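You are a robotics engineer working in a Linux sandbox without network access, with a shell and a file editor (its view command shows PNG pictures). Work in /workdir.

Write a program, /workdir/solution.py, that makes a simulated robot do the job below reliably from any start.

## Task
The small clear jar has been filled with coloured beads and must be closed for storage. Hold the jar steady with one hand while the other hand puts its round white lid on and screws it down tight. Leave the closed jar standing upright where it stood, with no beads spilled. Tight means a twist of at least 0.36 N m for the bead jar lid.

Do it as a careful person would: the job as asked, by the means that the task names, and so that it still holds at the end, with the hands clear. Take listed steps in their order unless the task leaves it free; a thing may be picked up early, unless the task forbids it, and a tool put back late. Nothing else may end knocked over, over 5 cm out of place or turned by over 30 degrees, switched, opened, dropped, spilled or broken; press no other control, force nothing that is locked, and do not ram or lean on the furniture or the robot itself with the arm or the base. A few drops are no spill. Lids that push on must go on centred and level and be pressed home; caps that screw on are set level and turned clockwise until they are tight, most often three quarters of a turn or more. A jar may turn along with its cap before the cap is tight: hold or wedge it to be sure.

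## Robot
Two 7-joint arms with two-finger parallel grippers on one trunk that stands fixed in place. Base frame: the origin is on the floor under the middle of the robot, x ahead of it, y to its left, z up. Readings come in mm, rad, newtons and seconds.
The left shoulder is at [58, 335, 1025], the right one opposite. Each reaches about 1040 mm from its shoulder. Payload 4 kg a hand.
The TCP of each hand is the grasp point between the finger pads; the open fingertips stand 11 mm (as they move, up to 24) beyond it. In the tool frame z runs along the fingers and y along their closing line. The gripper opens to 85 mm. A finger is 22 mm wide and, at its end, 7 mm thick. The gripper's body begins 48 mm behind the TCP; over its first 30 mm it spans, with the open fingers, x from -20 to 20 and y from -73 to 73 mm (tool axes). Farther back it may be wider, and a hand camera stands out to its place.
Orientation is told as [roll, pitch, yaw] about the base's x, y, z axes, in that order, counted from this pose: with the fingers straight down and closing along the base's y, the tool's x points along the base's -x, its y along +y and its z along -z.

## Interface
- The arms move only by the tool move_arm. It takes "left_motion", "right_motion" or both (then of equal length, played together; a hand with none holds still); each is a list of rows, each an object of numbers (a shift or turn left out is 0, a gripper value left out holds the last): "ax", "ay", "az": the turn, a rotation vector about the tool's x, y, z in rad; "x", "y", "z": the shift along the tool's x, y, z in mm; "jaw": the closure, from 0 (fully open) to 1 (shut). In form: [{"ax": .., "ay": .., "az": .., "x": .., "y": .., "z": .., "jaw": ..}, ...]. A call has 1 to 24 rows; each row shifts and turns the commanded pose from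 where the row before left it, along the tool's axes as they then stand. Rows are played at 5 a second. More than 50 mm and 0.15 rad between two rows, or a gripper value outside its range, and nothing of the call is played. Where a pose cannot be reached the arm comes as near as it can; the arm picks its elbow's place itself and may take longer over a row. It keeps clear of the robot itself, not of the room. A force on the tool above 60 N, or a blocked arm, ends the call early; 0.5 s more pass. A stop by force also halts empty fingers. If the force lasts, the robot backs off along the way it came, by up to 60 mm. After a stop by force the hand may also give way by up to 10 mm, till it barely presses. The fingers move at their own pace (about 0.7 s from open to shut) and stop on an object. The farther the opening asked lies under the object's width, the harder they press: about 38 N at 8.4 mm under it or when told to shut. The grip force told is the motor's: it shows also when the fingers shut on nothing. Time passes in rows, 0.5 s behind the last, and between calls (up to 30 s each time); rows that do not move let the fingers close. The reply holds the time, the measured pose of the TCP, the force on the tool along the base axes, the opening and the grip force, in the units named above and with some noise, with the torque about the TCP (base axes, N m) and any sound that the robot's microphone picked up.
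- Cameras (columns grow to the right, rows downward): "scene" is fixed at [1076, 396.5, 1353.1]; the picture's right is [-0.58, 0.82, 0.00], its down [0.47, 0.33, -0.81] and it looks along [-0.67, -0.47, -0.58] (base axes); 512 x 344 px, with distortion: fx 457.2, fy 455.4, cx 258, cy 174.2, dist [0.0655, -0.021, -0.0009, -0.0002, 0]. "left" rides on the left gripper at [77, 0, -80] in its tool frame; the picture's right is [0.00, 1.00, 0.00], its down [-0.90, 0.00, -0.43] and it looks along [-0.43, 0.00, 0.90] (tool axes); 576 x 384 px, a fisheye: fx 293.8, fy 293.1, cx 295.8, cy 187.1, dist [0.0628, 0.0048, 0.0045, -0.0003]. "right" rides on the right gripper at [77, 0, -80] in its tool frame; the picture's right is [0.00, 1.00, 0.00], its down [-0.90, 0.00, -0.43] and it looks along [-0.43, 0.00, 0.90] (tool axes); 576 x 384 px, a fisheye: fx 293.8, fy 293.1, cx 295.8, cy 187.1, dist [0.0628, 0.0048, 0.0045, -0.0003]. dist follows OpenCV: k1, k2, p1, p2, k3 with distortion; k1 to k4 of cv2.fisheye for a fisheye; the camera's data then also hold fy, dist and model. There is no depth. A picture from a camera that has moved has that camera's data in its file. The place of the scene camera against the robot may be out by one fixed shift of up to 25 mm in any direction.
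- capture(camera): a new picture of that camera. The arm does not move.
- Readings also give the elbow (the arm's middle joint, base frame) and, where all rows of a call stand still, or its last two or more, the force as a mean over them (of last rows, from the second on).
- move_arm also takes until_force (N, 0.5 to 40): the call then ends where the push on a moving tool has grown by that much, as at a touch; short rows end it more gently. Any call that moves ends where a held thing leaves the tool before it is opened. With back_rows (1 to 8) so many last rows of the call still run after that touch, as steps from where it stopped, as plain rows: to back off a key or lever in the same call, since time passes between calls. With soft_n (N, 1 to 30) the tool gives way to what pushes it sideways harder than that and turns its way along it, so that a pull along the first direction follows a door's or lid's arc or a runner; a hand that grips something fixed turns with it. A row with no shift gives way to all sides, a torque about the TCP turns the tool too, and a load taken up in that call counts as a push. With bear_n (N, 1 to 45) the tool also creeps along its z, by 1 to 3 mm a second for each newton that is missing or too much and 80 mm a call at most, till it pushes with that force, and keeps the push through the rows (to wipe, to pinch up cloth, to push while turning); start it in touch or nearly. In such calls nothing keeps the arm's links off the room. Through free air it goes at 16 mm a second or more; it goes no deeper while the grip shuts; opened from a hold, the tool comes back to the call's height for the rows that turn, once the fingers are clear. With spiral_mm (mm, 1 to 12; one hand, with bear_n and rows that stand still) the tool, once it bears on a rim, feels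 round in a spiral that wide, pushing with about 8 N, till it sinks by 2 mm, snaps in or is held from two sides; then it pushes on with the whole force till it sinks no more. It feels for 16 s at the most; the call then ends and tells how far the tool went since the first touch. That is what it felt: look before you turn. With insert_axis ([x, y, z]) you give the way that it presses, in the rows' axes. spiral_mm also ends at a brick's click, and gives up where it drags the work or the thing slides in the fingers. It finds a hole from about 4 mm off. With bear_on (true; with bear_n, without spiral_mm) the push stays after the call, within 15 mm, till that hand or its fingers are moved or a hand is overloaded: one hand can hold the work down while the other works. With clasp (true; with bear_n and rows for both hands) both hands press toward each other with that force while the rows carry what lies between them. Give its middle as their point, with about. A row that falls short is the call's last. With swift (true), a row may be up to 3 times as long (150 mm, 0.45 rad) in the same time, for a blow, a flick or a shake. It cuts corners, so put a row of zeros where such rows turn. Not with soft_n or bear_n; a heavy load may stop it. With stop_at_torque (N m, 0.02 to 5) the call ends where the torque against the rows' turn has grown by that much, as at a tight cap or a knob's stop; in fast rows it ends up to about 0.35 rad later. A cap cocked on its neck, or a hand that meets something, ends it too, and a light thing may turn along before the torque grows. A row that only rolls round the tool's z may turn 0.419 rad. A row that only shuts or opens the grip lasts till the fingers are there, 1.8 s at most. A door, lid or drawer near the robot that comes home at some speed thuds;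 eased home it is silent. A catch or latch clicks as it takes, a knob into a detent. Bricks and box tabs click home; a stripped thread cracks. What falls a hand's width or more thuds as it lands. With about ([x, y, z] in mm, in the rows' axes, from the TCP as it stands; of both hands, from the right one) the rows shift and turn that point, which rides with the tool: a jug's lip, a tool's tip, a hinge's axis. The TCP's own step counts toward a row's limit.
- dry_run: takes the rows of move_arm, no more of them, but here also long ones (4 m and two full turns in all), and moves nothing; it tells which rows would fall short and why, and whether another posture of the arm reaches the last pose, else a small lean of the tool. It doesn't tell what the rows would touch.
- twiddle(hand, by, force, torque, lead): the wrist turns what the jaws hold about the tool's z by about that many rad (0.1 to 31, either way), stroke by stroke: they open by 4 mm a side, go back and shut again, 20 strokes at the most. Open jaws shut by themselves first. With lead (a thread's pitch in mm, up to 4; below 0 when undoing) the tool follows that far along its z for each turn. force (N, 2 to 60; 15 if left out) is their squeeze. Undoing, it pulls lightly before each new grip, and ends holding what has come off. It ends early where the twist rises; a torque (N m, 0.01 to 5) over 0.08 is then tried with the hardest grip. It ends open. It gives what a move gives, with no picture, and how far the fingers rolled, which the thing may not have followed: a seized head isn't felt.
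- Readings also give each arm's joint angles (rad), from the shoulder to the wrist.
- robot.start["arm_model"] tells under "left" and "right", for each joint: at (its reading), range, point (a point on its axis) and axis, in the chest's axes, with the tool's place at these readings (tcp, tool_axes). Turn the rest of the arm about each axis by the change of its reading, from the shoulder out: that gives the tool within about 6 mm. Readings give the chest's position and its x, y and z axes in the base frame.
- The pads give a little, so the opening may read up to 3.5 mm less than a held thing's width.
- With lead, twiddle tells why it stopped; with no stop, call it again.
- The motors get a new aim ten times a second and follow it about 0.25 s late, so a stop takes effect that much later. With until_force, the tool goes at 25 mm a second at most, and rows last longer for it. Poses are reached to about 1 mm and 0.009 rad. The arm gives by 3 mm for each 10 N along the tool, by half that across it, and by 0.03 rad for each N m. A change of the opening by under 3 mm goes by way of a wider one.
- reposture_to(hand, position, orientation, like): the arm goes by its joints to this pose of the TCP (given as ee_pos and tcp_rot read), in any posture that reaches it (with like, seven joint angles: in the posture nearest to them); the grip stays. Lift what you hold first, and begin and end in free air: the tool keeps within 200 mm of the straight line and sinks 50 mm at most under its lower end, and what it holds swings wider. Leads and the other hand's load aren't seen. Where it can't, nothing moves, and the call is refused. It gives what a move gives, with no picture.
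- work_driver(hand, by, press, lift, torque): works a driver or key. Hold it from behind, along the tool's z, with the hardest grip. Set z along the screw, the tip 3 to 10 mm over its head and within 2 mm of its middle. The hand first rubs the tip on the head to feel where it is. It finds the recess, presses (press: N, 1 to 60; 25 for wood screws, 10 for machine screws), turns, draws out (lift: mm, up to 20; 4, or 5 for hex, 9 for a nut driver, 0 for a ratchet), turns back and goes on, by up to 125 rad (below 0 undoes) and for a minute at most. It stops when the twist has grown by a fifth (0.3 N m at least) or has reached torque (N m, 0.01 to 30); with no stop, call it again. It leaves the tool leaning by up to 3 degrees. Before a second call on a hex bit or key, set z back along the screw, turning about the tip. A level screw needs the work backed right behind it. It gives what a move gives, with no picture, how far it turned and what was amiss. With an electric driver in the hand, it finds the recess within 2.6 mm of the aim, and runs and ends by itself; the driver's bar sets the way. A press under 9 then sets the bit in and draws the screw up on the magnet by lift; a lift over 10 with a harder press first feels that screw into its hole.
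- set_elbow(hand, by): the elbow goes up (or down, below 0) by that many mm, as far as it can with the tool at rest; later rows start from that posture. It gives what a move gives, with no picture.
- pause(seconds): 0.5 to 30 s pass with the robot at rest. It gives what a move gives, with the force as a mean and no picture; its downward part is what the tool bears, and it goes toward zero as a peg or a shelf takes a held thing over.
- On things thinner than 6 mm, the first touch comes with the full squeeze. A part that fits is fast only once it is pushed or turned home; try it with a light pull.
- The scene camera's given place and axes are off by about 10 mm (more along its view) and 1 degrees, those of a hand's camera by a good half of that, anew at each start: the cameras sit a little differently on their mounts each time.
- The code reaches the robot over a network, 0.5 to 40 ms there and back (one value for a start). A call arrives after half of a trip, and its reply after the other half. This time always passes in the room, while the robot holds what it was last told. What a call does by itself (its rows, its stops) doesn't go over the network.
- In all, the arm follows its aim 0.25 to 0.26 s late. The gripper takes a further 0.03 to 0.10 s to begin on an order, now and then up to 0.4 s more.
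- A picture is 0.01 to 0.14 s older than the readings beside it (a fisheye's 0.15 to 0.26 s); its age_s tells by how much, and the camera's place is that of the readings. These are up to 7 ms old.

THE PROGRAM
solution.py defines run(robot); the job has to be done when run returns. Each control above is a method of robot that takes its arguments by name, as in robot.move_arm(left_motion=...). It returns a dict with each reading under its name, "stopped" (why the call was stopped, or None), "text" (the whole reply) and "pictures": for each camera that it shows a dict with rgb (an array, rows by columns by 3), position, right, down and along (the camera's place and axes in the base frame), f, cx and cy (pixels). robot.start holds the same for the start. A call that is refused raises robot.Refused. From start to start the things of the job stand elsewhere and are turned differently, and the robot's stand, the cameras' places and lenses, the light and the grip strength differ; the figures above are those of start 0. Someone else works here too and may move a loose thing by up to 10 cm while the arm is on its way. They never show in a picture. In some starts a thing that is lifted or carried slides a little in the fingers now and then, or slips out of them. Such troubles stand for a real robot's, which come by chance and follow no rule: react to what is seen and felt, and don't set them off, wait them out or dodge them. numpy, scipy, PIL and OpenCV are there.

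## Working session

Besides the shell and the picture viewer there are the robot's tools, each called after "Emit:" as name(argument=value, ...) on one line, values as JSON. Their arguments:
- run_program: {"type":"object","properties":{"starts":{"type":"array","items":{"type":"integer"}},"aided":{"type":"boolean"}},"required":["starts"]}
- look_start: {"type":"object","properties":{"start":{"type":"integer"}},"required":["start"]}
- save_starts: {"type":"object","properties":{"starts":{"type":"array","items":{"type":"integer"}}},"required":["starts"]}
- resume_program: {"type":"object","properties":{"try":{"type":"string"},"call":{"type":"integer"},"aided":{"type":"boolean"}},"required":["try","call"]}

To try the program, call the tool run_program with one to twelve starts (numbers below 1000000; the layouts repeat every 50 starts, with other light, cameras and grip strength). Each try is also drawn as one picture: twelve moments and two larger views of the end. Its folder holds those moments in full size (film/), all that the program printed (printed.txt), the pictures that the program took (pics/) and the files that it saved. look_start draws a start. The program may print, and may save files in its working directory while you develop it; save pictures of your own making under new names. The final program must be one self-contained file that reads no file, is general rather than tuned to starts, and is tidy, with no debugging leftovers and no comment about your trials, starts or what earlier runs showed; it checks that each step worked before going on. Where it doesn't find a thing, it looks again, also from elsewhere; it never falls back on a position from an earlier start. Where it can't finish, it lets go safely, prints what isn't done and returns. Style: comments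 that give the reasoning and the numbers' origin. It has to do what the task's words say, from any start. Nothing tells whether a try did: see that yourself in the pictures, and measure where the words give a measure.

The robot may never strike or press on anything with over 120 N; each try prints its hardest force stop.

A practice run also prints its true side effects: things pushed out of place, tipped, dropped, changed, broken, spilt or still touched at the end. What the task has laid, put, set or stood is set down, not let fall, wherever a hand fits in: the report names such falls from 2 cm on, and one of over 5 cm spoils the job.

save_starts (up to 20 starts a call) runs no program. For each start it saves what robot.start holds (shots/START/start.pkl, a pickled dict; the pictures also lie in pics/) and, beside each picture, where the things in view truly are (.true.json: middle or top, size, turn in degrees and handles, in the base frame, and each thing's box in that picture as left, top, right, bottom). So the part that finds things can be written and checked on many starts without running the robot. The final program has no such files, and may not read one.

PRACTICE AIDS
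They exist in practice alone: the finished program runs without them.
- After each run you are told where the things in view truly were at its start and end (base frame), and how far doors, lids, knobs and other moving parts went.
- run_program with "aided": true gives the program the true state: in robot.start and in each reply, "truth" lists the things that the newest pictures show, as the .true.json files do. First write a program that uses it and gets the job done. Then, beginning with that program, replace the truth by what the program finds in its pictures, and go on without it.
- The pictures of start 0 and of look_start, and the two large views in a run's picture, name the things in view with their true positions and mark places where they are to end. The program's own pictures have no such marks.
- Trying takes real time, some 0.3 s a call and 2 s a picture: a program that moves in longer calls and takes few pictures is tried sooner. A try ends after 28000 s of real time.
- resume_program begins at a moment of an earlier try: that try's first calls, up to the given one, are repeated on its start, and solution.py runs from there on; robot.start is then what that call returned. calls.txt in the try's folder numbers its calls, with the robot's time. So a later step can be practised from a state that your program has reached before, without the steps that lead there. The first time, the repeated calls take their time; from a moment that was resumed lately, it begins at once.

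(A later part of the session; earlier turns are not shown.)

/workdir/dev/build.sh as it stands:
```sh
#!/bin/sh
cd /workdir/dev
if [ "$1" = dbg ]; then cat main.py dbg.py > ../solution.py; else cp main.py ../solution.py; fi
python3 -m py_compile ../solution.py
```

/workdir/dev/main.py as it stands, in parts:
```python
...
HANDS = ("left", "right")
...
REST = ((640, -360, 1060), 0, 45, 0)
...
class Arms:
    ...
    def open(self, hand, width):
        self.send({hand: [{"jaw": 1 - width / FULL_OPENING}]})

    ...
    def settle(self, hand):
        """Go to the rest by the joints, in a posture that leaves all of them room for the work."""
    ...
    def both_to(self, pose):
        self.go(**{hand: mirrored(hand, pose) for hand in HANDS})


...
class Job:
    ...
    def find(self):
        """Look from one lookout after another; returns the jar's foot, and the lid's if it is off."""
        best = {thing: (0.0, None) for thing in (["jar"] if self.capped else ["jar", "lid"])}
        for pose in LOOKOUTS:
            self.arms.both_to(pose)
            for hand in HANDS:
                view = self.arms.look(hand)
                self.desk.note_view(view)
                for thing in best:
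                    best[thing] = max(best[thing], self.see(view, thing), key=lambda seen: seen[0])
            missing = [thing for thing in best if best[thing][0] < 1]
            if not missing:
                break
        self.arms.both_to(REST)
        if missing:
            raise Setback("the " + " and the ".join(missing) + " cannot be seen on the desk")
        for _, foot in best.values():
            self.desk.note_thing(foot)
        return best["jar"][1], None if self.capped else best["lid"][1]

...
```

```bash
cd /workdir; grep -n -B12 -A4 '## Setback: a hand does not' runs/027_start166/trace.txt | cut -c1-260; echo; echo; awk '/## The lid is tight/{f=1} f' runs/027_start167/trace.txt | grep -v -E ' err |  fit |reposture' | cut -c1-190 | grep -v -E 'p \[6[34][0-9]' | head -60
```

```text
59-        err l open<take [-0.5  0.1 -1.4] [ 0.   -1.6   1.59]
60-26 t 41.6 l 13 p [759.1, -31.4, 908.1] F [0.1, -0.4, 0.9] T [-0.03, -0.02, -0.04] w 62.2 0.0 j [ 1.2  1.7  1.6 -3.1]  ['left hand out of reach, approached as far as the arm can: row 12 (row 12: joint 7 at its end (1 is at the shoulder); short by 11.0 mm and
61-        err l go<go [-2.67 10.65  1.94] [6.37 1.38 0.77]
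62-27 t 42.3 l 2 p [759.0, -32.9, 908.1] F [-0.5, -0.3, 0.5] T [0.0, 0.0, -0.02] w 62.2 0.1 j [ 1.2  1.7  1.6 -3.1]  ['left hand out of reach, approached as far as the arm can: row 1 (row 1: joint 7 at its end (1 is at the shoulder); short by 10.0 mm and 0.0 r
63-        err l go<go [-2.77  9.15  1.94] [4.25 1.39 0.65]
64-28 shot left jar[792.0, 135.0, 828.0] y-104.0 t0 lid[770.0, -40.0, 805.0] y-90.0 t0
65-      fit [769.82 -41.13 812.32] [0. 0.] 1.0
66-   >> see ['lid', array([769.05, -42.05, 801.32])] -> (np.float32(1.7857127), array([769.82, -41.13, 801.32])) 0.1s
67-29 t 43.1 l 2 p [759.6, -35.3, 904.0] F [0.2, -0.8, 0.1] T [-0.03, 0.0, -0.01] w 62.2 0.0 j [ 1.2  1.7  1.6 -3.1]  ['left hand out of reach, approached as far as the arm can: row 1 (row 1: joint 7 at its end (1 is at the shoulder); short by 15.0 mm and 0.0 
68-        err l go<go [-2.94  5.83 12.84] [-2.83 -1.6  -6.42]
69-30 t 43.8 l 2 p [759.7, -37.4, 901.8] F [0.2, 1.2, -0.7] T [-0.01, 0.02, 0.03] w 62.2 0.2 j [ 1.2  1.7  1.6 -3.1]  ['left hand out of reach, approached as far as the arm can: row 1 (row 1: joint 7 at its end (1 is at the shoulder); short by 11.0 mm and 0.01
70-        err l go<go [-2.84  3.73 10.64] [-2.83 -1.6  -6.42]
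71:## Setback: a hand does not reach its pose
72-31 t 45.0 r 2 p [638.3, -360.8, 1059.8] F [0.1, 0.5, -1.7] T [-0.01, -0.01, 0.0] w 66.3 0.1 j [ 0.6  0.9  2.2 -2.2]  
73-        err r open<release [-1.7 -0.8 -0.2] [ 6.34 -3.62  1.78]
74-32 t 45.9 r 2 p [638.3, -360.8, 1059.8] F [0.8, 0.5, 0.1] T [-0.02, 0.0, -0.01] w 66.3 0.0 j [ 0.6  0.9  2.2 -2.2]  
75-        err r go<go [-1.7 -0.8 -0.2] [ 6.34 -3.62  1.78]


## The lid is tight: 0.57 N m after 263 degrees.
286 t 445.2 r 2 p [773.6, 154.0, 873.1] F [0.5, 0.2, 0.9] T [-0.02, -0.01, 0.02] w 66.6 0.1 j [ 0.4 -0.3  0.1  0.2]  
287 t 446.3 r 3 p [773.8, 153.1, 912.0] F [-0.6, -0.1, 0.6] T [0.01, 0.01, 0.0] w 66.6 0.1 j [ 0.4 -0.3  0.1  0.2]  
291 t 453.3 l 2 p [778.1, 168.9, 827.7] F [0.0, -0.2, -0.2] T [0.01, -0.05, 0.0] w 66.5 0.1 j [-0.5 -1.3  0.1  1.7]  
292 t 455.0 l 6 p [777.7, 168.8, 912.8] F [0.8, -0.4, 0.1] T [0.02, -0.01, 0.0] w 66.5 0.0 j [-0.5 -1.3  0.   1.6]  
297 shot left jar[780.0, 160.0, 828.0] y40.0 t0 lid[780.0, 160.0, 854.0] y20.0 t0
   >> see ['jar'] -> (np.float32(1.4158381), array([779.54, 158.96, 801.09])) 0.1s
298 shot right jar[780.0, 160.0, 828.0] y40.0 t0 lid[780.0, 160.0, 854.0] y20.0 t0
   >> see ['jar'] -> (np.float32(1.2193215), array([778.36, 155.92, 801.09])) 0.1s
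   >> find [] -> (array([779.54, 158.96, 801.09]), None) 0.3s
301 t 467.5 l 8 p [769.2, 158.9, 916.4] F [-0.8, 0.8, 0.1] T [-0.03, 0.01, 0.01] w 70.5 0.0 j [ 0.2 -0.1 -0.2  0.2]  
302 shot left jar[780.0, 160.0, 828.0] y40.0 t0 lid[780.0, 160.0, 854.0] y20.0 t0
   >> see ['jar', array([779.54, 158.96, 801.09])] -> (np.float32(1.5690565), array([779.79, 159.91, 801.09])) 0.1s
303 t 468.8 l 2 p [770.2, 159.9, 902.6] F [-0.3, -0.4, -0.5] T [-0.03, 0.04, -0.03] w 70.5 0.1 j [ 0.2 -0.1 -0.2  0.2]  
304 t 472.3 l 15 p [770.2, 160.4, 836.9] F [0.6, -0.4, 0.4] T [0.02, 0.0, 0.01] w 70.5 0.0 j [ 0.2 -0.1 -0.1  0.1]  
305 t 474.1 l 2 p [770.2, 160.4, 836.7] F [-0.4, 0.2, 0.2] T [0.02, -0.04, 0.0] w 45.7 33.6 j [ 0.2 -0.1 -0.1  0.1]  
306 t 475.5 l 4 p [769.9, 160.3, 844.6] F [-0.1, 0.1, -0.3] T [0.04, 0.02, -0.01] w 44.8 31.5 j [ 0.2 -0.1 -0.1  0.1]  
307 t 477.6 l 8 p [848.9, 208.9, 844.6] F [0.2, -0.6, 0.3] T [0.0, 0.02, 0.02] w 44.8 31.0 j [ 0.1 -0.1  0.   0.1]  
308 t 479.2 l 11 p [849.6, 208.9, 844.1] F [0.9, 0.3, 0.7] T [-0.01, -0.01, 0.02] w 44.8 31.3 j [ 0.1 -0.1  0.   0.1] stopped in row 5 (left hand): TOUCH 
309 t 481.0 l 11 p [849.7, 208.9, 844.0] F [-0.4, -0.1, 1.0] T [-0.02, -0.01, 0.02] w 44.8 30.8 j [ 0.1 -0.1  0.   0.1] stopped in row 7 (left hand): TOUCH 
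310 t 482.2 l 2 p [850.0, 209.6, 843.4] F [0.1, -0.1, 0.2] T [-0.01, 0.02, 0.05] w 66.8 0.1 j [ 0.1 -0.1  0.   0.1]  
311 t 483.7 l 5 p [847.8, 209.0, 913.8] F [0.1, -0.4, -0.2] T [0.01, -0.01, 0.0] w 66.8 0.0 j [ 0.1 -0.1  0.   0.1]  
   >> carry ['left', 'jar', array([779.54, 158.96, 801.09]), array([859.46, 207.57, 801.09]), 8.0] -> None 0.2s
316 shot left jar[844.0, 202.0, 828.0] y66.0 t0 lid[844.0, 202.0, 854.0] y46.0 t0
   >> see ['jar'] -> (np.float32(1.4205683), array([843.43, 201.22, 801.09])) 0.2s
317 shot right jar[844.0, 202.0, 828.0] y66.0 t0 lid[844.0, 202.0, 854.0] y46.0 t0
   >> see ['jar'] -> (np.float32(1.2657177), array([840.82, 196.03, 801.09])) 0.1s
   >> find [] -> (array([843.43, 201.22, 801.09]), None) 0.4s
## Setback: the jar does not stand in its place
   >> let_go [] -> None 0.0s
328 shot left jar[844.0, 202.0, 828.0] y66.0 t0 lid[844.0, 202.0, 854.0] y46.0 t0
   >> see ['jar'] -> (np.float32(1.7057011), array([842.72, 201.2 , 801.09])) 0.1s
329 shot right jar[844.0, 202.0, 828.0] y66.0 t0 lid[844.0, 202.0, 854.0] y46.0 t0
   >> see ['jar'] -> (np.float32(1.8814096), array([841.02, 198.62, 801.09])) 0.2s
   >> find [] -> (array([841.02, 198.62, 801.09]), None) 0.4s
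332 t 507.5 l 9 p [829.8, 199.3, 916.4] F [-0.3, 0.2, 0.2] T [0.03, -0.01, -0.04] w 70.6 0.0 j [ 0.  -0.2 -0.   0.2]  
333 shot left jar[844.0, 202.0, 828.0] y66.0 t0 lid[844.0, 202.0, 854.0] y46.0 t0
   >> see ['jar', array([841.02, 198.62, 801.09])] -> (np.float32(1.6877943), array([843.83, 202.44, 801.09])) 0.1s
334 t 508.6 l 2 p [834.1, 202.9, 903.0] F [0.7, -0.3, -0.2] T [-0.02, 0.0, 0.0] w 70.6 0.0 j [ 0.  -0.2 -0.   0.2]  
335 t 512.2 l 15 p [833.3, 203.6, 836.8] F [-0.3, -0.4, 0.1] T [0.03, 0.02, 0.01] w 70.6 0.1 j [ 0.  -0.2  0.   0.2]  
336 t 513.5 l 2 p [833.4, 203.5, 837.1] F [-0.3, -1.2, 0.0] T [-0.01, -0.02, -0.01] w 45.7 33.8 j [ 0.  -0.2  0.   0.2]  
337 t 514.8 l 4 p [832.7, 203.9, 845.3] F [0.2, -0.5, -0.5] T [-0.01, 0.01, 0.0] w 45.7 33.6 j [ 0.  -0.2  0.   0.2]  
338 t 516.0 l 3 p [848.5, 208.4, 845.3] F [-0.2, -0.8, 0.0] T [0.0, -0.01, 0.01] w 45.2 31.0 j [ 0.  -0.2  0.   0.2]  
339 t 517.6 l 11 p [849.1, 207.8, 842.6] F [-0.2, 0.1, -0.3] T [0.01, -0.04, 0.02] w 45.2 31.4 j [ 0.  -0.2  0.   0.2] stopped in row 6 (left hand): TOUCH 
340 t 519.4 l 9 p [849.3, 207.6, 842.4] F [0.8, -0.1, 0.1] T [0.02, -0.08, 0.0] w 45.2 31.2 j [ 0.  -0.2  0.   0.2] stopped in row 6 (left hand): TOUCH 
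341 t 520.5 l 2 p [849.2, 207.6, 842.3] F [0.0, -0.2, -0.1] T [-0.04, -0.03, 0.01] w 66.0 0.0 j [ 0.  -0.2  0.   0.2]  
342 t 522.0 l 5 p [848.6, 208.1, 912.6] F [0.2, 0.4, 0.6] T [0.0, 0.0, 0.01] w 66.0 0.0 j [ 0.  -0.2 -0.   0.2]  
   >> carry ['left', 'jar', array([841.02, 198.62, 801.09]), array([859.46, 207.57, 801.09]), 8.0] -> None 0.2s
347 shot left jar[852.0, 205.0, 828.0] y77.0 t0 lid[852.0, 205.0, 854.0] y57.0 t0
   >> see ['jar'] -> (np.float32(1.6180414), array([850.34, 203.06, 801.09])) 0.2s
348 shot right jar[852.0, 205.0, 828.0] y77.0 t0 lid[852.0, 205.0, 854.0] y57.0 t0
   >> see ['jar'] -> (np.float32(1.3477015), array([848.77, 200.75, 801.09])) 0.2s
   >> find [] -> (array([850.34, 203.06, 801.09]), None) 0.4s
## Done: the closed jar stands in its place.
## calls 349 t 530.2
```

```bash
cd /workdir; grep -v ' err ' runs/027_start166/trace.txt | head -22 | cut -c1-220; head -12 runs/027_start166/calls.txt | cut -c1-250; echo; for d in runs/02[1-7]_start*; do grep reposture $d/trace.txt | head -2 | python3 -c "
import sys,re
for l in sys.stdin:
    j=eval(re.findall(r'\[[^\]]*\]',l)[2])
    if max(abs(j[0]),abs(j[2]),abs(j[4]),abs(j[6]))>0.9 or int(l.split()[0])>2: print('$d',l.split()[0],l.split()[4],j)
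"; done
```

```text
1 t 8.4 reposture left [639.6, 360.2, 1060.0] [0.004, 0.784, -3.14] [-0.15, 0.218, -0.073, 1.874, -0.171, 0.272, 0.23] None
2 t 15.7 reposture right [640.3, -359.6, 1059.9] [0.005, 0.784, -3.138] [-0.154, 0.22, -0.086, 1.874, -0.12, 0.269, 0.18] None
3 t 17.5 l 6 p [640.9, 197.9, 1020.1] F [1.3, 0.9, 0.8] T [-0.02, 0.02, 0.02] w 85.0 0.1 j [ 0.1 -0.1 -0.2  0.2]  
3 t 17.5 r 6 p [640.6, -200.4, 1021.5] F [-0.2, -0.1, -0.1] T [0.03, 0.02, 0.02] w 85.4 0.0 j [ 0.  -0.2 -0.1  0.2]  
4 shot left jar[792.0, 135.0, 828.0] y-104.0 t0 lid[770.0, -40.0, 805.0] y-90.0 t0
5 shot right jar[792.0, 135.0, 828.0] y-104.0 t0 lid[770.0, -40.0, 805.0] y-90.0 t0
6 t 19.8 l 8 p [731.2, 170.2, 939.3] F [1.0, 0.2, -0.2] T [-0.04, -0.02, 0.02] w 85.0 0.0 j [-0.5 -1.1  0.3  0.9]  
6 t 19.8 r 8 p [729.1, -170.3, 940.7] F [-0.4, -0.6, 0.9] T [-0.01, 0.02, 0.02] w 85.4 0.0 j [-0.5 -1.1  0.3  0.9]  
7 shot left jar[792.0, 135.0, 828.0] y-104.0 t0 lid[770.0, -40.0, 805.0] y-90.0 t0
8 shot right jar[792.0, 135.0, 828.0] y-104.0 t0 lid[770.0, -40.0, 805.0] y-90.0 t0
9 t 22.0 l 8 p [760.1, 200.6, 930.3] F [0.2, 0.1, -0.2] T [0.05, -0.01, 0.07] w 85.0 0.1 j [-0.  -0.3  0.3 -0.1]  
9 t 22.0 r 8 p [760.1, -200.6, 930.9] F [-0.7, 0.6, 0.4] T [0.02, -0.02, -0.01] w 85.4 0.0 j [-0.  -0.3  0.3 -0.1]  
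10 shot left jar[792.0, 135.0, 828.0] y-104.0 t0 lid[770.0, -40.0, 805.0] y-90.0 t0
11 shot right jar[792.0, 135.0, 828.0] y-104.0 t0 lid[770.0, -40.0, 805.0] y-90.0 t0
12 t 24.0 l 7 p [740.9, 220.2, 939.6] F [0.0, -0.3, 0.0] T [-0.02, 0.01, -0.02] w 85.0 0.1 j [ 0.8  0.6  0.4 -1.1]  
12 t 24.0 r 7 p [740.4, -219.3, 940.9] F [0.3, 0.5, -0.1] T [-0.03, 0.0, 0.02] w 85.4 0.0 j [ 0.8  0.6  0.4 -1.1]  
13 shot left jar[792.0, 135.0, 828.0] y-104.0 t0 lid[770.0, -40.0, 805.0] y-90.0 t0
14 shot right jar[792.0, 135.0, 828.0] y-104.0 t0 lid[770.0, -40.0, 805.0] y-90.0 t0
15 t 26.0 l 7 p [730.1, 200.5, 929.5] F [-0.2, 0.4, -0.4] T [-0.02, 0.03, 0.02] w 85.0 0.1 j [ 0.5  0.5  0.4 -1. ]  
15 t 26.0 r 7 p [730.4, -200.5, 931.5] F [0.1, 0.4, -0.6] T [-0.02, -0.02, 0.01] w 85.4 0.1 j [ 0.5  0.5  0.4 -0.9]  
16 shot left jar[792.0, 135.0, 828.0] y-104.0 t0 lid[770.0, -40.0, 805.0] y-90.0 t0
17 shot right jar[792.0, 135.0, 828.0] y-104.0 t0 lid[770.0, -40.0, 805.0] y-90.0 t0
1 8.4 s reposture_to
2 15.7 s reposture_to
3 17.5 s move_arm
4 17.5 s capture
5 17.6 s capture
6 19.8 s move_arm
7 19.8 s capture
8 19.9 s capture
9 22.0 s move_arm
10 22.0 s capture
11 22.0 s capture
12 24.0 s move_arm
```

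```bash
cd /workdir; grep -v ' err ' runs/027_start166/trace.txt | sed -n 23,44p | grep -E '^[0-9]+ t' | cut -c1-200; echo;  grep -v ' err ' runs/027_start168/trace.txt | sed -n 20,64p | grep -E '^[0-9]+ t' | cut -c1-200; python3 - <<'E'
import glob,re,numpy as np
mx={}
for d in sorted(glob.glob('/workdir/runs/02[1-7]_start*')):
    m=np.zeros(4); w=None
    for l in open(d+'/trace.txt'):
        g=re.search(r' j \[([^\]]*)\]',l)
        if g and ' t ' in l:
            j=np.abs(np.array(g.group(1).split(),float)); m=np.maximum(m,j)
    n=sum('out of reach' in l for l in open(d+'/trace.txt'))
    if m.max()>2.5 or n: print(d[-14:],m,n)
E
```

```text
18 t 28.4 l 9 p [740.6, 200.5, 950.1] F [0.6, 0.3, -0.5] T [0.0, 0.01, -0.02] w 85.0 0.0 j [ 0.4  0.5  1.4 -0.8]  
18 t 28.4 r 9 p [740.5, -200.6, 949.6] F [-0.6, 0.2, 0.5] T [0.0, 0.01, -0.01] w 85.4 0.3 j [ 0.4  0.5  1.4 -0.8]  
21 t 34.3 l 6 p [641.6, 199.9, 1020.1] F [0.1, -0.6, -0.2] T [-0.01, 0.02, 0.01] w 85.0 0.1 j [ 0.5  0.4  1.4 -1.4]  
21 t 34.3 r 6 p [639.7, -200.3, 1020.2] F [0.2, -0.4, 0.5] T [-0.02, -0.01, 0.0] w 85.4 0.1 j [ 0.5  0.4  1.4 -1.4]  
24 t 36.9 l 6 p [639.6, 360.3, 1058.7] F [1.0, -0.1, -0.8] T [0.0, -0.02, 0.03] w 85.0 0.0 j [ 0.6  0.9  2.2 -2.2]  
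24 t 36.9 r 6 p [638.2, -361.0, 1060.1] F [0.4, 0.2, 0.0] T [0.01, 0.02, -0.03] w 85.4 0.0 j [ 0.6  0.9  2.2 -2.2]  
25 t 38.0 l 2 p [639.5, 360.1, 1058.6] F [0.1, 0.0, 0.6] T [0.02, 0.04, 0.02] w 62.2 0.1 j [ 0.6  0.9  2.2 -2.2]  
26 t 41.6 l 13 p [759.1, -31.4, 908.1] F [0.1, -0.4, 0.9] T [-0.03, -0.02, -0.04] w 62.2 0.0 j [ 1.2  1.7  1.6 -3.1]  ['left hand out of reach, approached as far as the arm can: row 12 (row 12: joint 
27 t 42.3 l 2 p [759.0, -32.9, 908.1] F [-0.5, -0.3, 0.5] T [0.0, 0.0, -0.02] w 62.2 0.1 j [ 1.2  1.7  1.6 -3.1]  ['left hand out of reach, approached as far as the arm can: row 1 (row 1: joint 7 at i

15 t 25.6 r 7 p [730.4, -200.4, 930.4] F [0.3, 0.4, -1.2] T [0.01, 0.03, -0.02] w 85.3 0.1 j [ 0.5  0.5  0.4 -0.9]  
18 t 27.9 l 9 p [741.3, 200.7, 951.0] F [-0.4, 0.2, -0.9] T [0.01, 0.0, 0.01] w 85.3 0.0 j [ 0.4  0.5  1.3 -0.8]  
18 t 27.9 r 9 p [740.6, -200.4, 950.6] F [-0.7, -0.2, -0.6] T [0.04, 0.01, -0.03] w 85.3 0.1 j [ 0.4  0.5  1.4 -0.9]  
21 t 34.8 l 6 p [640.7, 199.7, 1020.1] F [0.5, -0.6, 0.3] T [0.03, 0.0, 0.01] w 85.3 0.0 j [ 0.6  0.5  1.4 -1.4]  
21 t 34.8 r 6 p [640.8, -200.3, 1021.3] F [-0.5, 0.0, -1.0] T [-0.01, -0.03, 0.0] w 85.3 0.0 j [ 0.5  0.4  1.4 -1.4]  
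24 t 37.4 l 6 p [639.8, 360.8, 1059.6] F [-0.6, -0.8, 0.7] T [-0.02, 0.01, 0.02] w 85.3 0.1 j [ 0.6  0.9  2.2 -2.2]  
24 t 37.4 r 6 p [639.5, -361.6, 1059.9] F [0.0, 0.0, -0.5] T [0.04, -0.03, -0.02] w 85.3 0.0 j [ 0.6  0.9  2.2 -2.2]  
25 t 38.8 r 2 p [639.4, -361.3, 1059.9] F [-0.3, 0.5, 0.3] T [-0.01, 0.0, -0.03] w 70.6 0.1 j [ 0.6  0.9  2.2 -2.2]  
26 t 43.5 r 16 p [883.6, 127.6, 917.9] F [0.9, 0.9, 0.1] T [0.0, -0.01, -0.01] w 70.6 0.0 j [ 0.8  0.8  0.5 -1.2]  
28 t 44.5 r 2 p [886.8, 136.0, 902.3] F [0.2, -0.4, 1.0] T [0.03, 0.01, -0.03] w 70.6 0.0 j [ 0.8  0.8  0.5 -1.2]  
29 t 48.8 r 15 p [887.0, 135.9, 837.5] F [-0.3, -0.2, 1.1] T [0.02, 0.02, 0.04] w 70.6 0.1 j [ 0.8  0.8  0.3 -1.1]  
30 t 50.1 r 2 p [886.7, 136.5, 836.7] F [-0.3, 0.7, 0.4] T [0.05, 0.02, 0.01] w 45.6 43.0 j [ 0.8  0.8  0.3 -1.1]  
31 t 51.4 r 4 p [886.9, 136.5, 845.0] F [-0.5, 0.3, -1.1] T [0.03, 0.0, 0.03] w 45.6 42.4 j [ 0.8  0.8  0.4 -1.1]  
32 t 53.5 r 8 p [792.5, 95.0, 845.2] F [-0.3, 0.2, 0.4] T [-0.01, -0.01, 0.02] w 45.6 42.6 j [ 1.   0.9  0.2 -1. ]  
33 t 56.0 r 11 p [792.6, 95.8, 836.8] F [-0.2, 0.0, 1.1] T [0.02, -0.04, 0.03] w 45.6 42.5 j [ 1.   0.9  0.2 -1. ] stopped in row 10 (right hand): TOUCH 
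34 t 57.1 r 2 p [792.6, 95.8, 836.7] F [-0.4, 0.4, -0.4] T [0.05, 0.02, 0.0] w 66.1 0.0 j [ 1.   0.9  0.2 -1. ]  
35 t 58.6 r 5 p [792.7, 94.3, 911.4] F [-0.5, -0.3, -0.1] T [0.0, 0.0, -0.01] w 66.1 0.0 j [ 1.   0.9  0.3 -1. ]  
36 t 62.3 r 14 p [637.9, -362.6, 1058.0] F [0.4, 0.1, 0.1] T [0.04, -0.01, 0.0] w 66.1 0.1 j [ 0.8  1.1  2.1 -2.1]  
37 t 63.4 r 2 p [638.0, -362.5, 1058.0] F [0.2, 0.6, 1.0] T [0.01, 0.02, -0.02] w 85.3 0.0 j [ 0.8  1.1  2.1 -2.1]  
38 t 71.6 reposture right [640.5, -360.0, 1060.2] [0.007, 0.789, -3.138] [-0.164, 0.22, -0.096, 1.878, -0.117, 0.26, 0.178] None
39 t 73.4 l 6 p [638.9, 200.5, 1020.2] F [0.3, 0.2, 0.9] T [-0.02, 0.01, 0.02] w 85.3 0.0 j [ 0.6  0.5  1.4 -1.4]  
39 t 73.4 r 6 p [638.4, -199.4, 1020.3] F [-0.4, 0.1, 0.3] T [0.03, 0.0, 0.05] w 85.3 0.0 j [ 0.  -0.2 -0.1  0.2]  
ns/021_start66 [0.9 1.  2.4 2.7] 0
ns/021_start67 [0.9 1.3 2.4 2.8] 0
ns/021_start69 [1.  1.3 2.4 2.8] 0
ns/021_start75 [1.2 1.3 2.3 3.1] 0
ns/021_start76 [1.1 1.3 2.4 3.1] 0
s/022_start102 [0.9 1.3 2.5 2.8] 0
s/022_start108 [0.9 1.3 2.4 2.8] 0
ns/022_start78 [1.1 1.1 2.4 3.1] 0
s/023_start116 [0.9 1.1 2.4 2.7] 0
s/023_start117 [1.  1.3 2.4 2.8] 0
s/023_start119 [1.  1.3 2.4 2.8] 0
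s/024_start126 [1.1 1.3 2.4 3.1] 0
s/024_start128 [1.  1.1 2.4 2.9] 0
s/024_start150 [1.  1.1 2.5 2.8] 0
s/025_start117 [1.  1.3 2.4 2.7] 0
s/025_start152 [0.8 1.3 2.2 2.9] 0
s/025_start153 [0.9 1.3 2.3 2.9] 0
s/026_start155 [0.8 1.4 2.2 2.9] 0
s/026_start156 [0.9 1.3 2.2 2.9] 0
s/026_start157 [0.9 1.4 2.2 2.9] 0
s/026_start158 [0.8 1.3 2.2 2.9] 0
s/026_start159 [0.9 1.4 2.2 2.9] 0
s/026_start161 [1.3 1.4 2.2 2.9] 1
s/027_start154 [1.  1.3 2.2 2.9] 0
s/027_start166 [1.2 1.8 2.2 3.1] 4
s/027_start167 [0.8 1.3 2.2 2.9] 0
s/027_start169 [1.  1.3 2.4 2.8] 0
s/027_start173 [0.8 1.3 2.2 2.9] 0
s/027_start174 [0.9 1.4 2.1 2.9] 0
s/027_start175 [1.  1.2 2.3 2.9] 0
```

```bash
cd /workdir; grep -B3 -A3 'out of reach' runs/026_start161/trace.txt | cut -c1-330; grep -n -B14 '## Setback: the right hand has no hold' runs/026_start161/trace.txt | grep -v ' err ' | cut -c1-200;  grep -A40 '## Setback: the right hand has no hold' runs/026_start161/trace.txt | grep -E 'shot|>>' | cut -c1-200
```

```text
95 t 171.3 r 2 p [726.4, 9.1, 880.0] F [9.8, -0.6, 0.7] T [-0.04, -0.48, -0.09] w 12.5 25.3 j [-0.1 -0.8  0.   1.4]  
        err r shut<take [ 8.53 -3.84  1.29] [ -0.3  -23.34 -14.53]
## Setback: the right hand has no hold on the lid
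96 t 174.0 r 2 p [730.2, 9.1, 879.9] F [-0.3, 0.3, -0.3] T [0.02, 0.0, -0.01] w 65.9 0.0 j [-0.1 -0.8  0.   1.4]  ["right hand out of reach, approached as far as the arm can: row 1 (row 1: the arm can't take that pose from this posture; short by 0.0 mm and 0.052 rad)"]
        err r open<release [12.33 -3.84  1.19] [  2.29 -49.43 -21.75]
97 t 175.2 r 3 p [717.7, 12.9, 910.8] F [-0.5, -0.2, -0.6] T [0.01, -0.02, -0.02] w 65.9 0.0 j [-0.1 -0.8 -0.   1.4]  
        err r go<go [-12.5    3.8   -1.32] [0. 0. 0.]
210-   >> hold_jar [array([708.1 ,  18.39, 800.12]), np.float64(-70.0), np.float64(90.0)] -> [710.36  19.24 800.12] 0.4s
211-90 t 161.7 r 2 p [638.1, -360.6, 1061.8] F [0.3, 0.7, -0.3] T [0.03, 0.0, -0.02] w 61.9 0.1 j [-0.2 -0.1 -0.1  0.2]  
213-91 t 165.1 r 14 p [711.1, 12.4, 958.4] F [-0.3, -0.3, -0.1] T [-0.06, 0.02, 0.02] w 61.9 0.0 j [-0.1 -0.8 -0.   1.3]  
215-92 shot right jar[709.0, 21.0, 828.0] y140.0 t0 lid[718.0, 19.0, 858.0] y-65.0 t22
216-      fit [717.87  20.23 862.62] [0. 0.] 0.86
217-   >> see ['lid', array([710.36,  19.24, 800.12])] -> (np.float32(1.481095), array([717.87,  20.23, 800.12])) 0.2s
218-93 t 166.2 r 2 p [718.2, 14.1, 942.8] F [0.2, -1.0, -0.3] T [-0.01, 0.0, 0.01] w 61.9 0.0 j [-0.  -0.8 -0.   1.3]  
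220-94 t 169.8 r 15 p [719.0, 13.1, 877.4] F [-0.5, 0.6, 0.6] T [0.0, 0.02, -0.01] w 61.9 0.0 j [-0.1 -0.8 -0.   1.4]  
222-95 t 171.3 r 2 p [726.4, 9.1, 880.0] F [9.8, -0.6, 0.7] T [-0.04, -0.48, -0.09] w 12.5 25.3 j [-0.1 -0.8  0.   1.4]  
224:## Setback: the right hand has no hold on the lid
   >> let_go [] -> None 0.0s
109 shot right jar[708.0, 21.0, 828.0] y139.0 t0 lid[785.0, -44.0, 805.0] y106.0 t180
   >> lid_lies_on_jar [] -> False 0.1s
112 shot left jar[708.0, 21.0, 828.0] y139.0 t0 lid[785.0, -44.0, 805.0] y106.0 t180
   >> see ['jar'] -> (np.float32(2.4520278), array([706.11,  21.  , 800.12])) 0.4s
   >> see ['lid'] -> (np.float32(1.3703016), array([783.86, -42.23, 800.12])) 0.1s
113 shot right jar[708.0, 21.0, 828.0] y139.0 t0 lid[785.0, -44.0, 805.0] y106.0 t180
   >> see ['jar'] -> (np.float32(2.32481), array([708.85,  20.46, 800.12])) 0.2s
```

```bash
cd /workdir/dev; python3 - <<'E'
s=open('main.py').read()
def rep(a,b,n=1):
    global s
    assert s.count(a)==n,(a,s.count(a)); s=s.replace(a,b)
rep('''        self.arms.both_to(REST)
        if missing:''','''        self.arms.both_to(REST)
        for hand in HANDS:  # a round of the lookouts winds the wrists up by 2 rad
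            self.arms.settle(hand)
        if missing:''')
open('main.py','w').write(s)
E
awk 'length>120{print FILENAME": "FNR": "length}' main.py; python3 -m pyflakes main.py 2>&1 | head; cd ..; sh dev/build.sh dbg
```

```text
python3.13: No module named pyflakes
```

Emit:
run_program(starts=[177,178,179,200,201,202,203,204,205,206,207,208], aided=true)

```text
start 177: the program ran to its end; ended at 189 s after 128 calls; force stops 0; side effects: none; picture: runs/028_start177/film.png
truly, at the start (base frame, mm): bead jar middle [738.0, 110.0, 828.0], turned 36.0 degrees
truly, at the end (base frame, mm): bead jar middle [737.0, 112.0, 828.0], turned 24.0 degrees; bead jar lid middle [737.0, 112.0, 854.0], turned 24.0 degrees; grey ink pad lid middle [929.0, -122.0, 820.0], turned 2.0 degrees; grey ink pad middle [929.0, -122.0, 814.0], turned 2.0 degrees
truly, parts that move: stamping press lid turns from 0 (shut) to 181 (open) degrees: 181 at the start, 181 to 181 on the way, 181 at the end
The lid is tight: 0.47 N m after 273 degrees.
Done: the closed jar stands in its place.
calls 127 t 188.6

start 178: the program ran to its end; ended at 183 s after 124 calls; force stops 0; side effects: none; picture: runs/028_start178/film.png
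truly, at the start (base frame, mm): bead jar middle [753.0, 197.0, 828.0], turned -155.0 degrees
truly, at the end (base frame, mm): bead jar middle [752.0, 198.0, 828.0], turned -162.0 degrees; bead jar lid middle [752.0, 198.0, 854.0], turned 26.0 degrees
truly, parts that move: stamping press lid turns from 0 (shut) to 181 (open) degrees: 181 at the start, 181 to 181 on the way, 181 at the end
The lid is tight: 0.57 N m after 271 degrees.
Done: the closed jar stands in its place.
calls 124 t 183.3

start 179: the program ran to its end; ended at 324 s after 220 calls; force stops 0; side effects: none; picture: runs/028_start179/film.png
truly, at the start (base frame, mm): bead jar middle [875.0, 66.0, 828.0], turned -159.0 degrees
truly, at the end (base frame, mm): bead jar middle [875.0, 68.0, 828.0], turned -156.0 degrees; bead jar lid middle [875.0, 68.0, 854.0], turned 33.0 degrees
truly, parts that move: stamping press lid turns from 0 (shut) to 181 (open) degrees: 181 at the start, 181 to 181 on the way, 181 at the end
Setback: a move was stopped: stopped in row 6 (right hand): the held thing left the tool; the commanded pose is now the measured one
The lid is tight: 0.60 N m after 266 degrees.
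Done: the closed jar stands in its place.
calls 220 t 324.3

start 200: the program ran to its end; ended at 201 s after 147 calls; force stops 0; side effects: none; picture: runs/028_start200/film.png
truly, at the start (base frame, mm): bead jar middle [734.0, 176.0, 828.0], turned 58.0 degrees; bead jar lid middle [770.0, -90.0, 805.0], turned -90.0 degrees
truly, at the end (base frame, mm): bead jar middle [735.0, 176.0, 828.0], turned 58.0 degrees; bead jar lid middle [735.0, 176.0, 854.0], turned 31.0 degrees; grey ink pad lid middle [929.0, -122.0, 820.0], turned 2.0 degrees; grey ink pad middle [929.0, -122.0, 814.0], turned 2.0 degrees
truly, parts that move: stamping press lid turns from 0 (shut) to 181 (open) degrees: 181 at the start, 181 to 181 on the way, 181 at the end
The lid is tight: 0.57 N m after 264 degrees.
Done: the closed jar stands in its place.
calls 147 t 201.4

start 201: the program ran to its end; ended at 281 s after 203 calls; force stops 0; side effects: none; picture: runs/028_start201/film.png
truly, at the start (base frame, mm): bead jar middle [904.0, 147.0, 828.0], turned -30.0 degrees
truly, at the end (base frame, mm): bead jar middle [906.0, 147.0, 828.0], turned -35.0 degrees; bead jar lid middle [906.0, 147.0, 854.0], turned 32.0 degrees
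truly, parts that move: stamping press lid turns from 0 (shut) to 181 (open) degrees: 181 at the start, 181 to 181 on the way, 181 at the end
The lid is tight: 0.57 N m after 265 degrees.
Done: the closed jar stands in its place.
calls 203 t 280.8

start 202: the program ran to its end; ended at 256 s after 172 calls; force stops 0; side effects: none; picture: runs/028_start202/film.png
truly, at the start (base frame, mm): bead jar middle [932.0, 249.0, 828.0], turned 141.0 degrees
truly, at the end (base frame, mm): bead jar middle [931.0, 247.0, 828.0], turned 142.0 degrees; bead jar lid middle [931.0, 247.0, 854.0], turned 27.0 degrees
truly, parts that move: stamping press lid turns from 0 (shut) to 181 (open) degrees: 181 at the start, 181 to 181 on the way, 181 at the end
The lid is tight: 0.60 N m after 264 degrees.
Done: the closed jar stands in its place.
calls 172 t 256.2

start 203: the program ran to its end; ended at 202 s after 142 calls; force stops 0; side effects: none; picture: runs/028_start203/film.png
truly, at the start (base frame, mm): bead jar middle [714.0, 228.0, 828.0], turned -107.0 degrees; bead jar lid middle [770.0, -90.0, 805.0], turned -90.0 degrees
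truly, at the end (base frame, mm): bead jar middle [715.0, 228.0, 828.0], turned -111.0 degrees; bead jar lid middle [715.0, 228.0, 854.0], turned -15.0 degrees; grey ink pad lid middle [929.0, -122.0, 820.0], turned 2.0 degrees; grey ink pad middle [929.0, -122.0, 814.0], turned 2.0 degrees
truly, parts that move: stamping press lid turns from 0 (shut) to 181 (open) degrees: 181 at the start, 181 to 181 on the way, 181 at the end
The lid is tight: 0.57 N m after 311 degrees.
Done: the closed jar stands in its place.
calls 142 t 202.1

start 204: the program ran to its end; ended at 253 s after 170 calls; force stops 0; side effects: none; picture: runs/028_start204/film.png
truly, at the start (base frame, mm): bead jar middle [872.0, 130.0, 828.0], turned -127.0 degrees
truly, at the end (base frame, mm): bead jar middle [873.0, 128.0, 828.0], turned -136.0 degrees; bead jar lid middle [873.0, 128.0, 854.0], turned 18.0 degrees
truly, parts that move: stamping press lid turns from 0 (shut) to 181 (open) degrees: 181 at the start, 181 to 181 on the way, 181 at the end
The lid is tight: 0.55 N m after 274 degrees.
Done: the closed jar stands in its place.
calls 170 t 253.4

start 205: the program ran to its end; ended at 181 s after 122 calls; force stops 0; side effects: none; picture: runs/028_start205/film.png
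truly, at the start (base frame, mm): bead jar middle [759.0, -34.0, 828.0], turned -90.0 degrees
truly, at the end (base frame, mm): bead jar middle [758.0, -35.0, 828.0], turned -90.0 degrees; bead jar lid middle [758.0, -35.0, 854.0], turned 26.0 degrees
truly, parts that move: stamping press lid turns from 0 (shut) to 181 (open) degrees: 181 at the start, 181 to 181 on the way, 181 at the end
The lid is tight: 0.57 N m after 264 degrees.
Done: the closed jar stands in its place.
calls 122 t 180.8

start 206: the program ran to its end; ended at 270 s after 190 calls; force stops 0; side effects: none; picture: runs/028_start206/film.png
truly, at the start (base frame, mm): bead jar middle [908.0, 58.0, 828.0], turned -35.0 degrees
truly, at the end (base frame, mm): bead jar middle [908.0, 57.0, 828.0], turned -35.0 degrees
truly, parts that move: stamping press lid turns from 0 (shut) to 181 (open) degrees: 181 at the start, 181 to 181 on the way, 181 at the end
The lid is tight: 0.57 N m after 264 degrees.
Done: the closed jar stands in its place.
calls 190 t 270.0

start 207: the program ran to its end; ended at 286 s after 210 calls; force stops 0; side effects: none; picture: runs/028_start207/film.png
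truly, at the start (base frame, mm): bead jar middle [892.0, -122.0, 828.0], turned -24.0 degrees
truly, at the end (base frame, mm): bead jar middle [893.0, -121.0, 828.0], turned -62.0 degrees; bead jar lid middle [893.0, -121.0, 854.0], turned -5.0 degrees
truly, parts that move: stamping press lid turns from 0 (shut) to 181 (open) degrees: 181 at the start, 181 to 181 on the way, 181 at the end
The lid is tight: 0.51 N m after 302 degrees.
Done: the closed jar stands in its place.
calls 210 t 286.2

start 208: the program ran to its end; ended at 267 s after 183 calls; force stops 0; side effects: none; picture: runs/028_start208/film.png
truly, at the start (base frame, mm): bead jar middle [929.0, 256.0, 828.0], turned -51.0 degrees
truly, at the end (base frame, mm): bead jar middle [930.0, 254.0, 828.0], turned -59.0 degrees; bead jar lid middle [930.0, 254.0, 854.0], turned 19.0 degrees
truly, parts that move: stamping press lid turns from 0 (shut) to 181 (open) degrees: 181 at the start, 181 to 181 on the way, 181 at the end
The lid is tight: 0.56 N m after 271 degrees.
Done: the closed jar stands in its place.
calls 183 t 266.5
```

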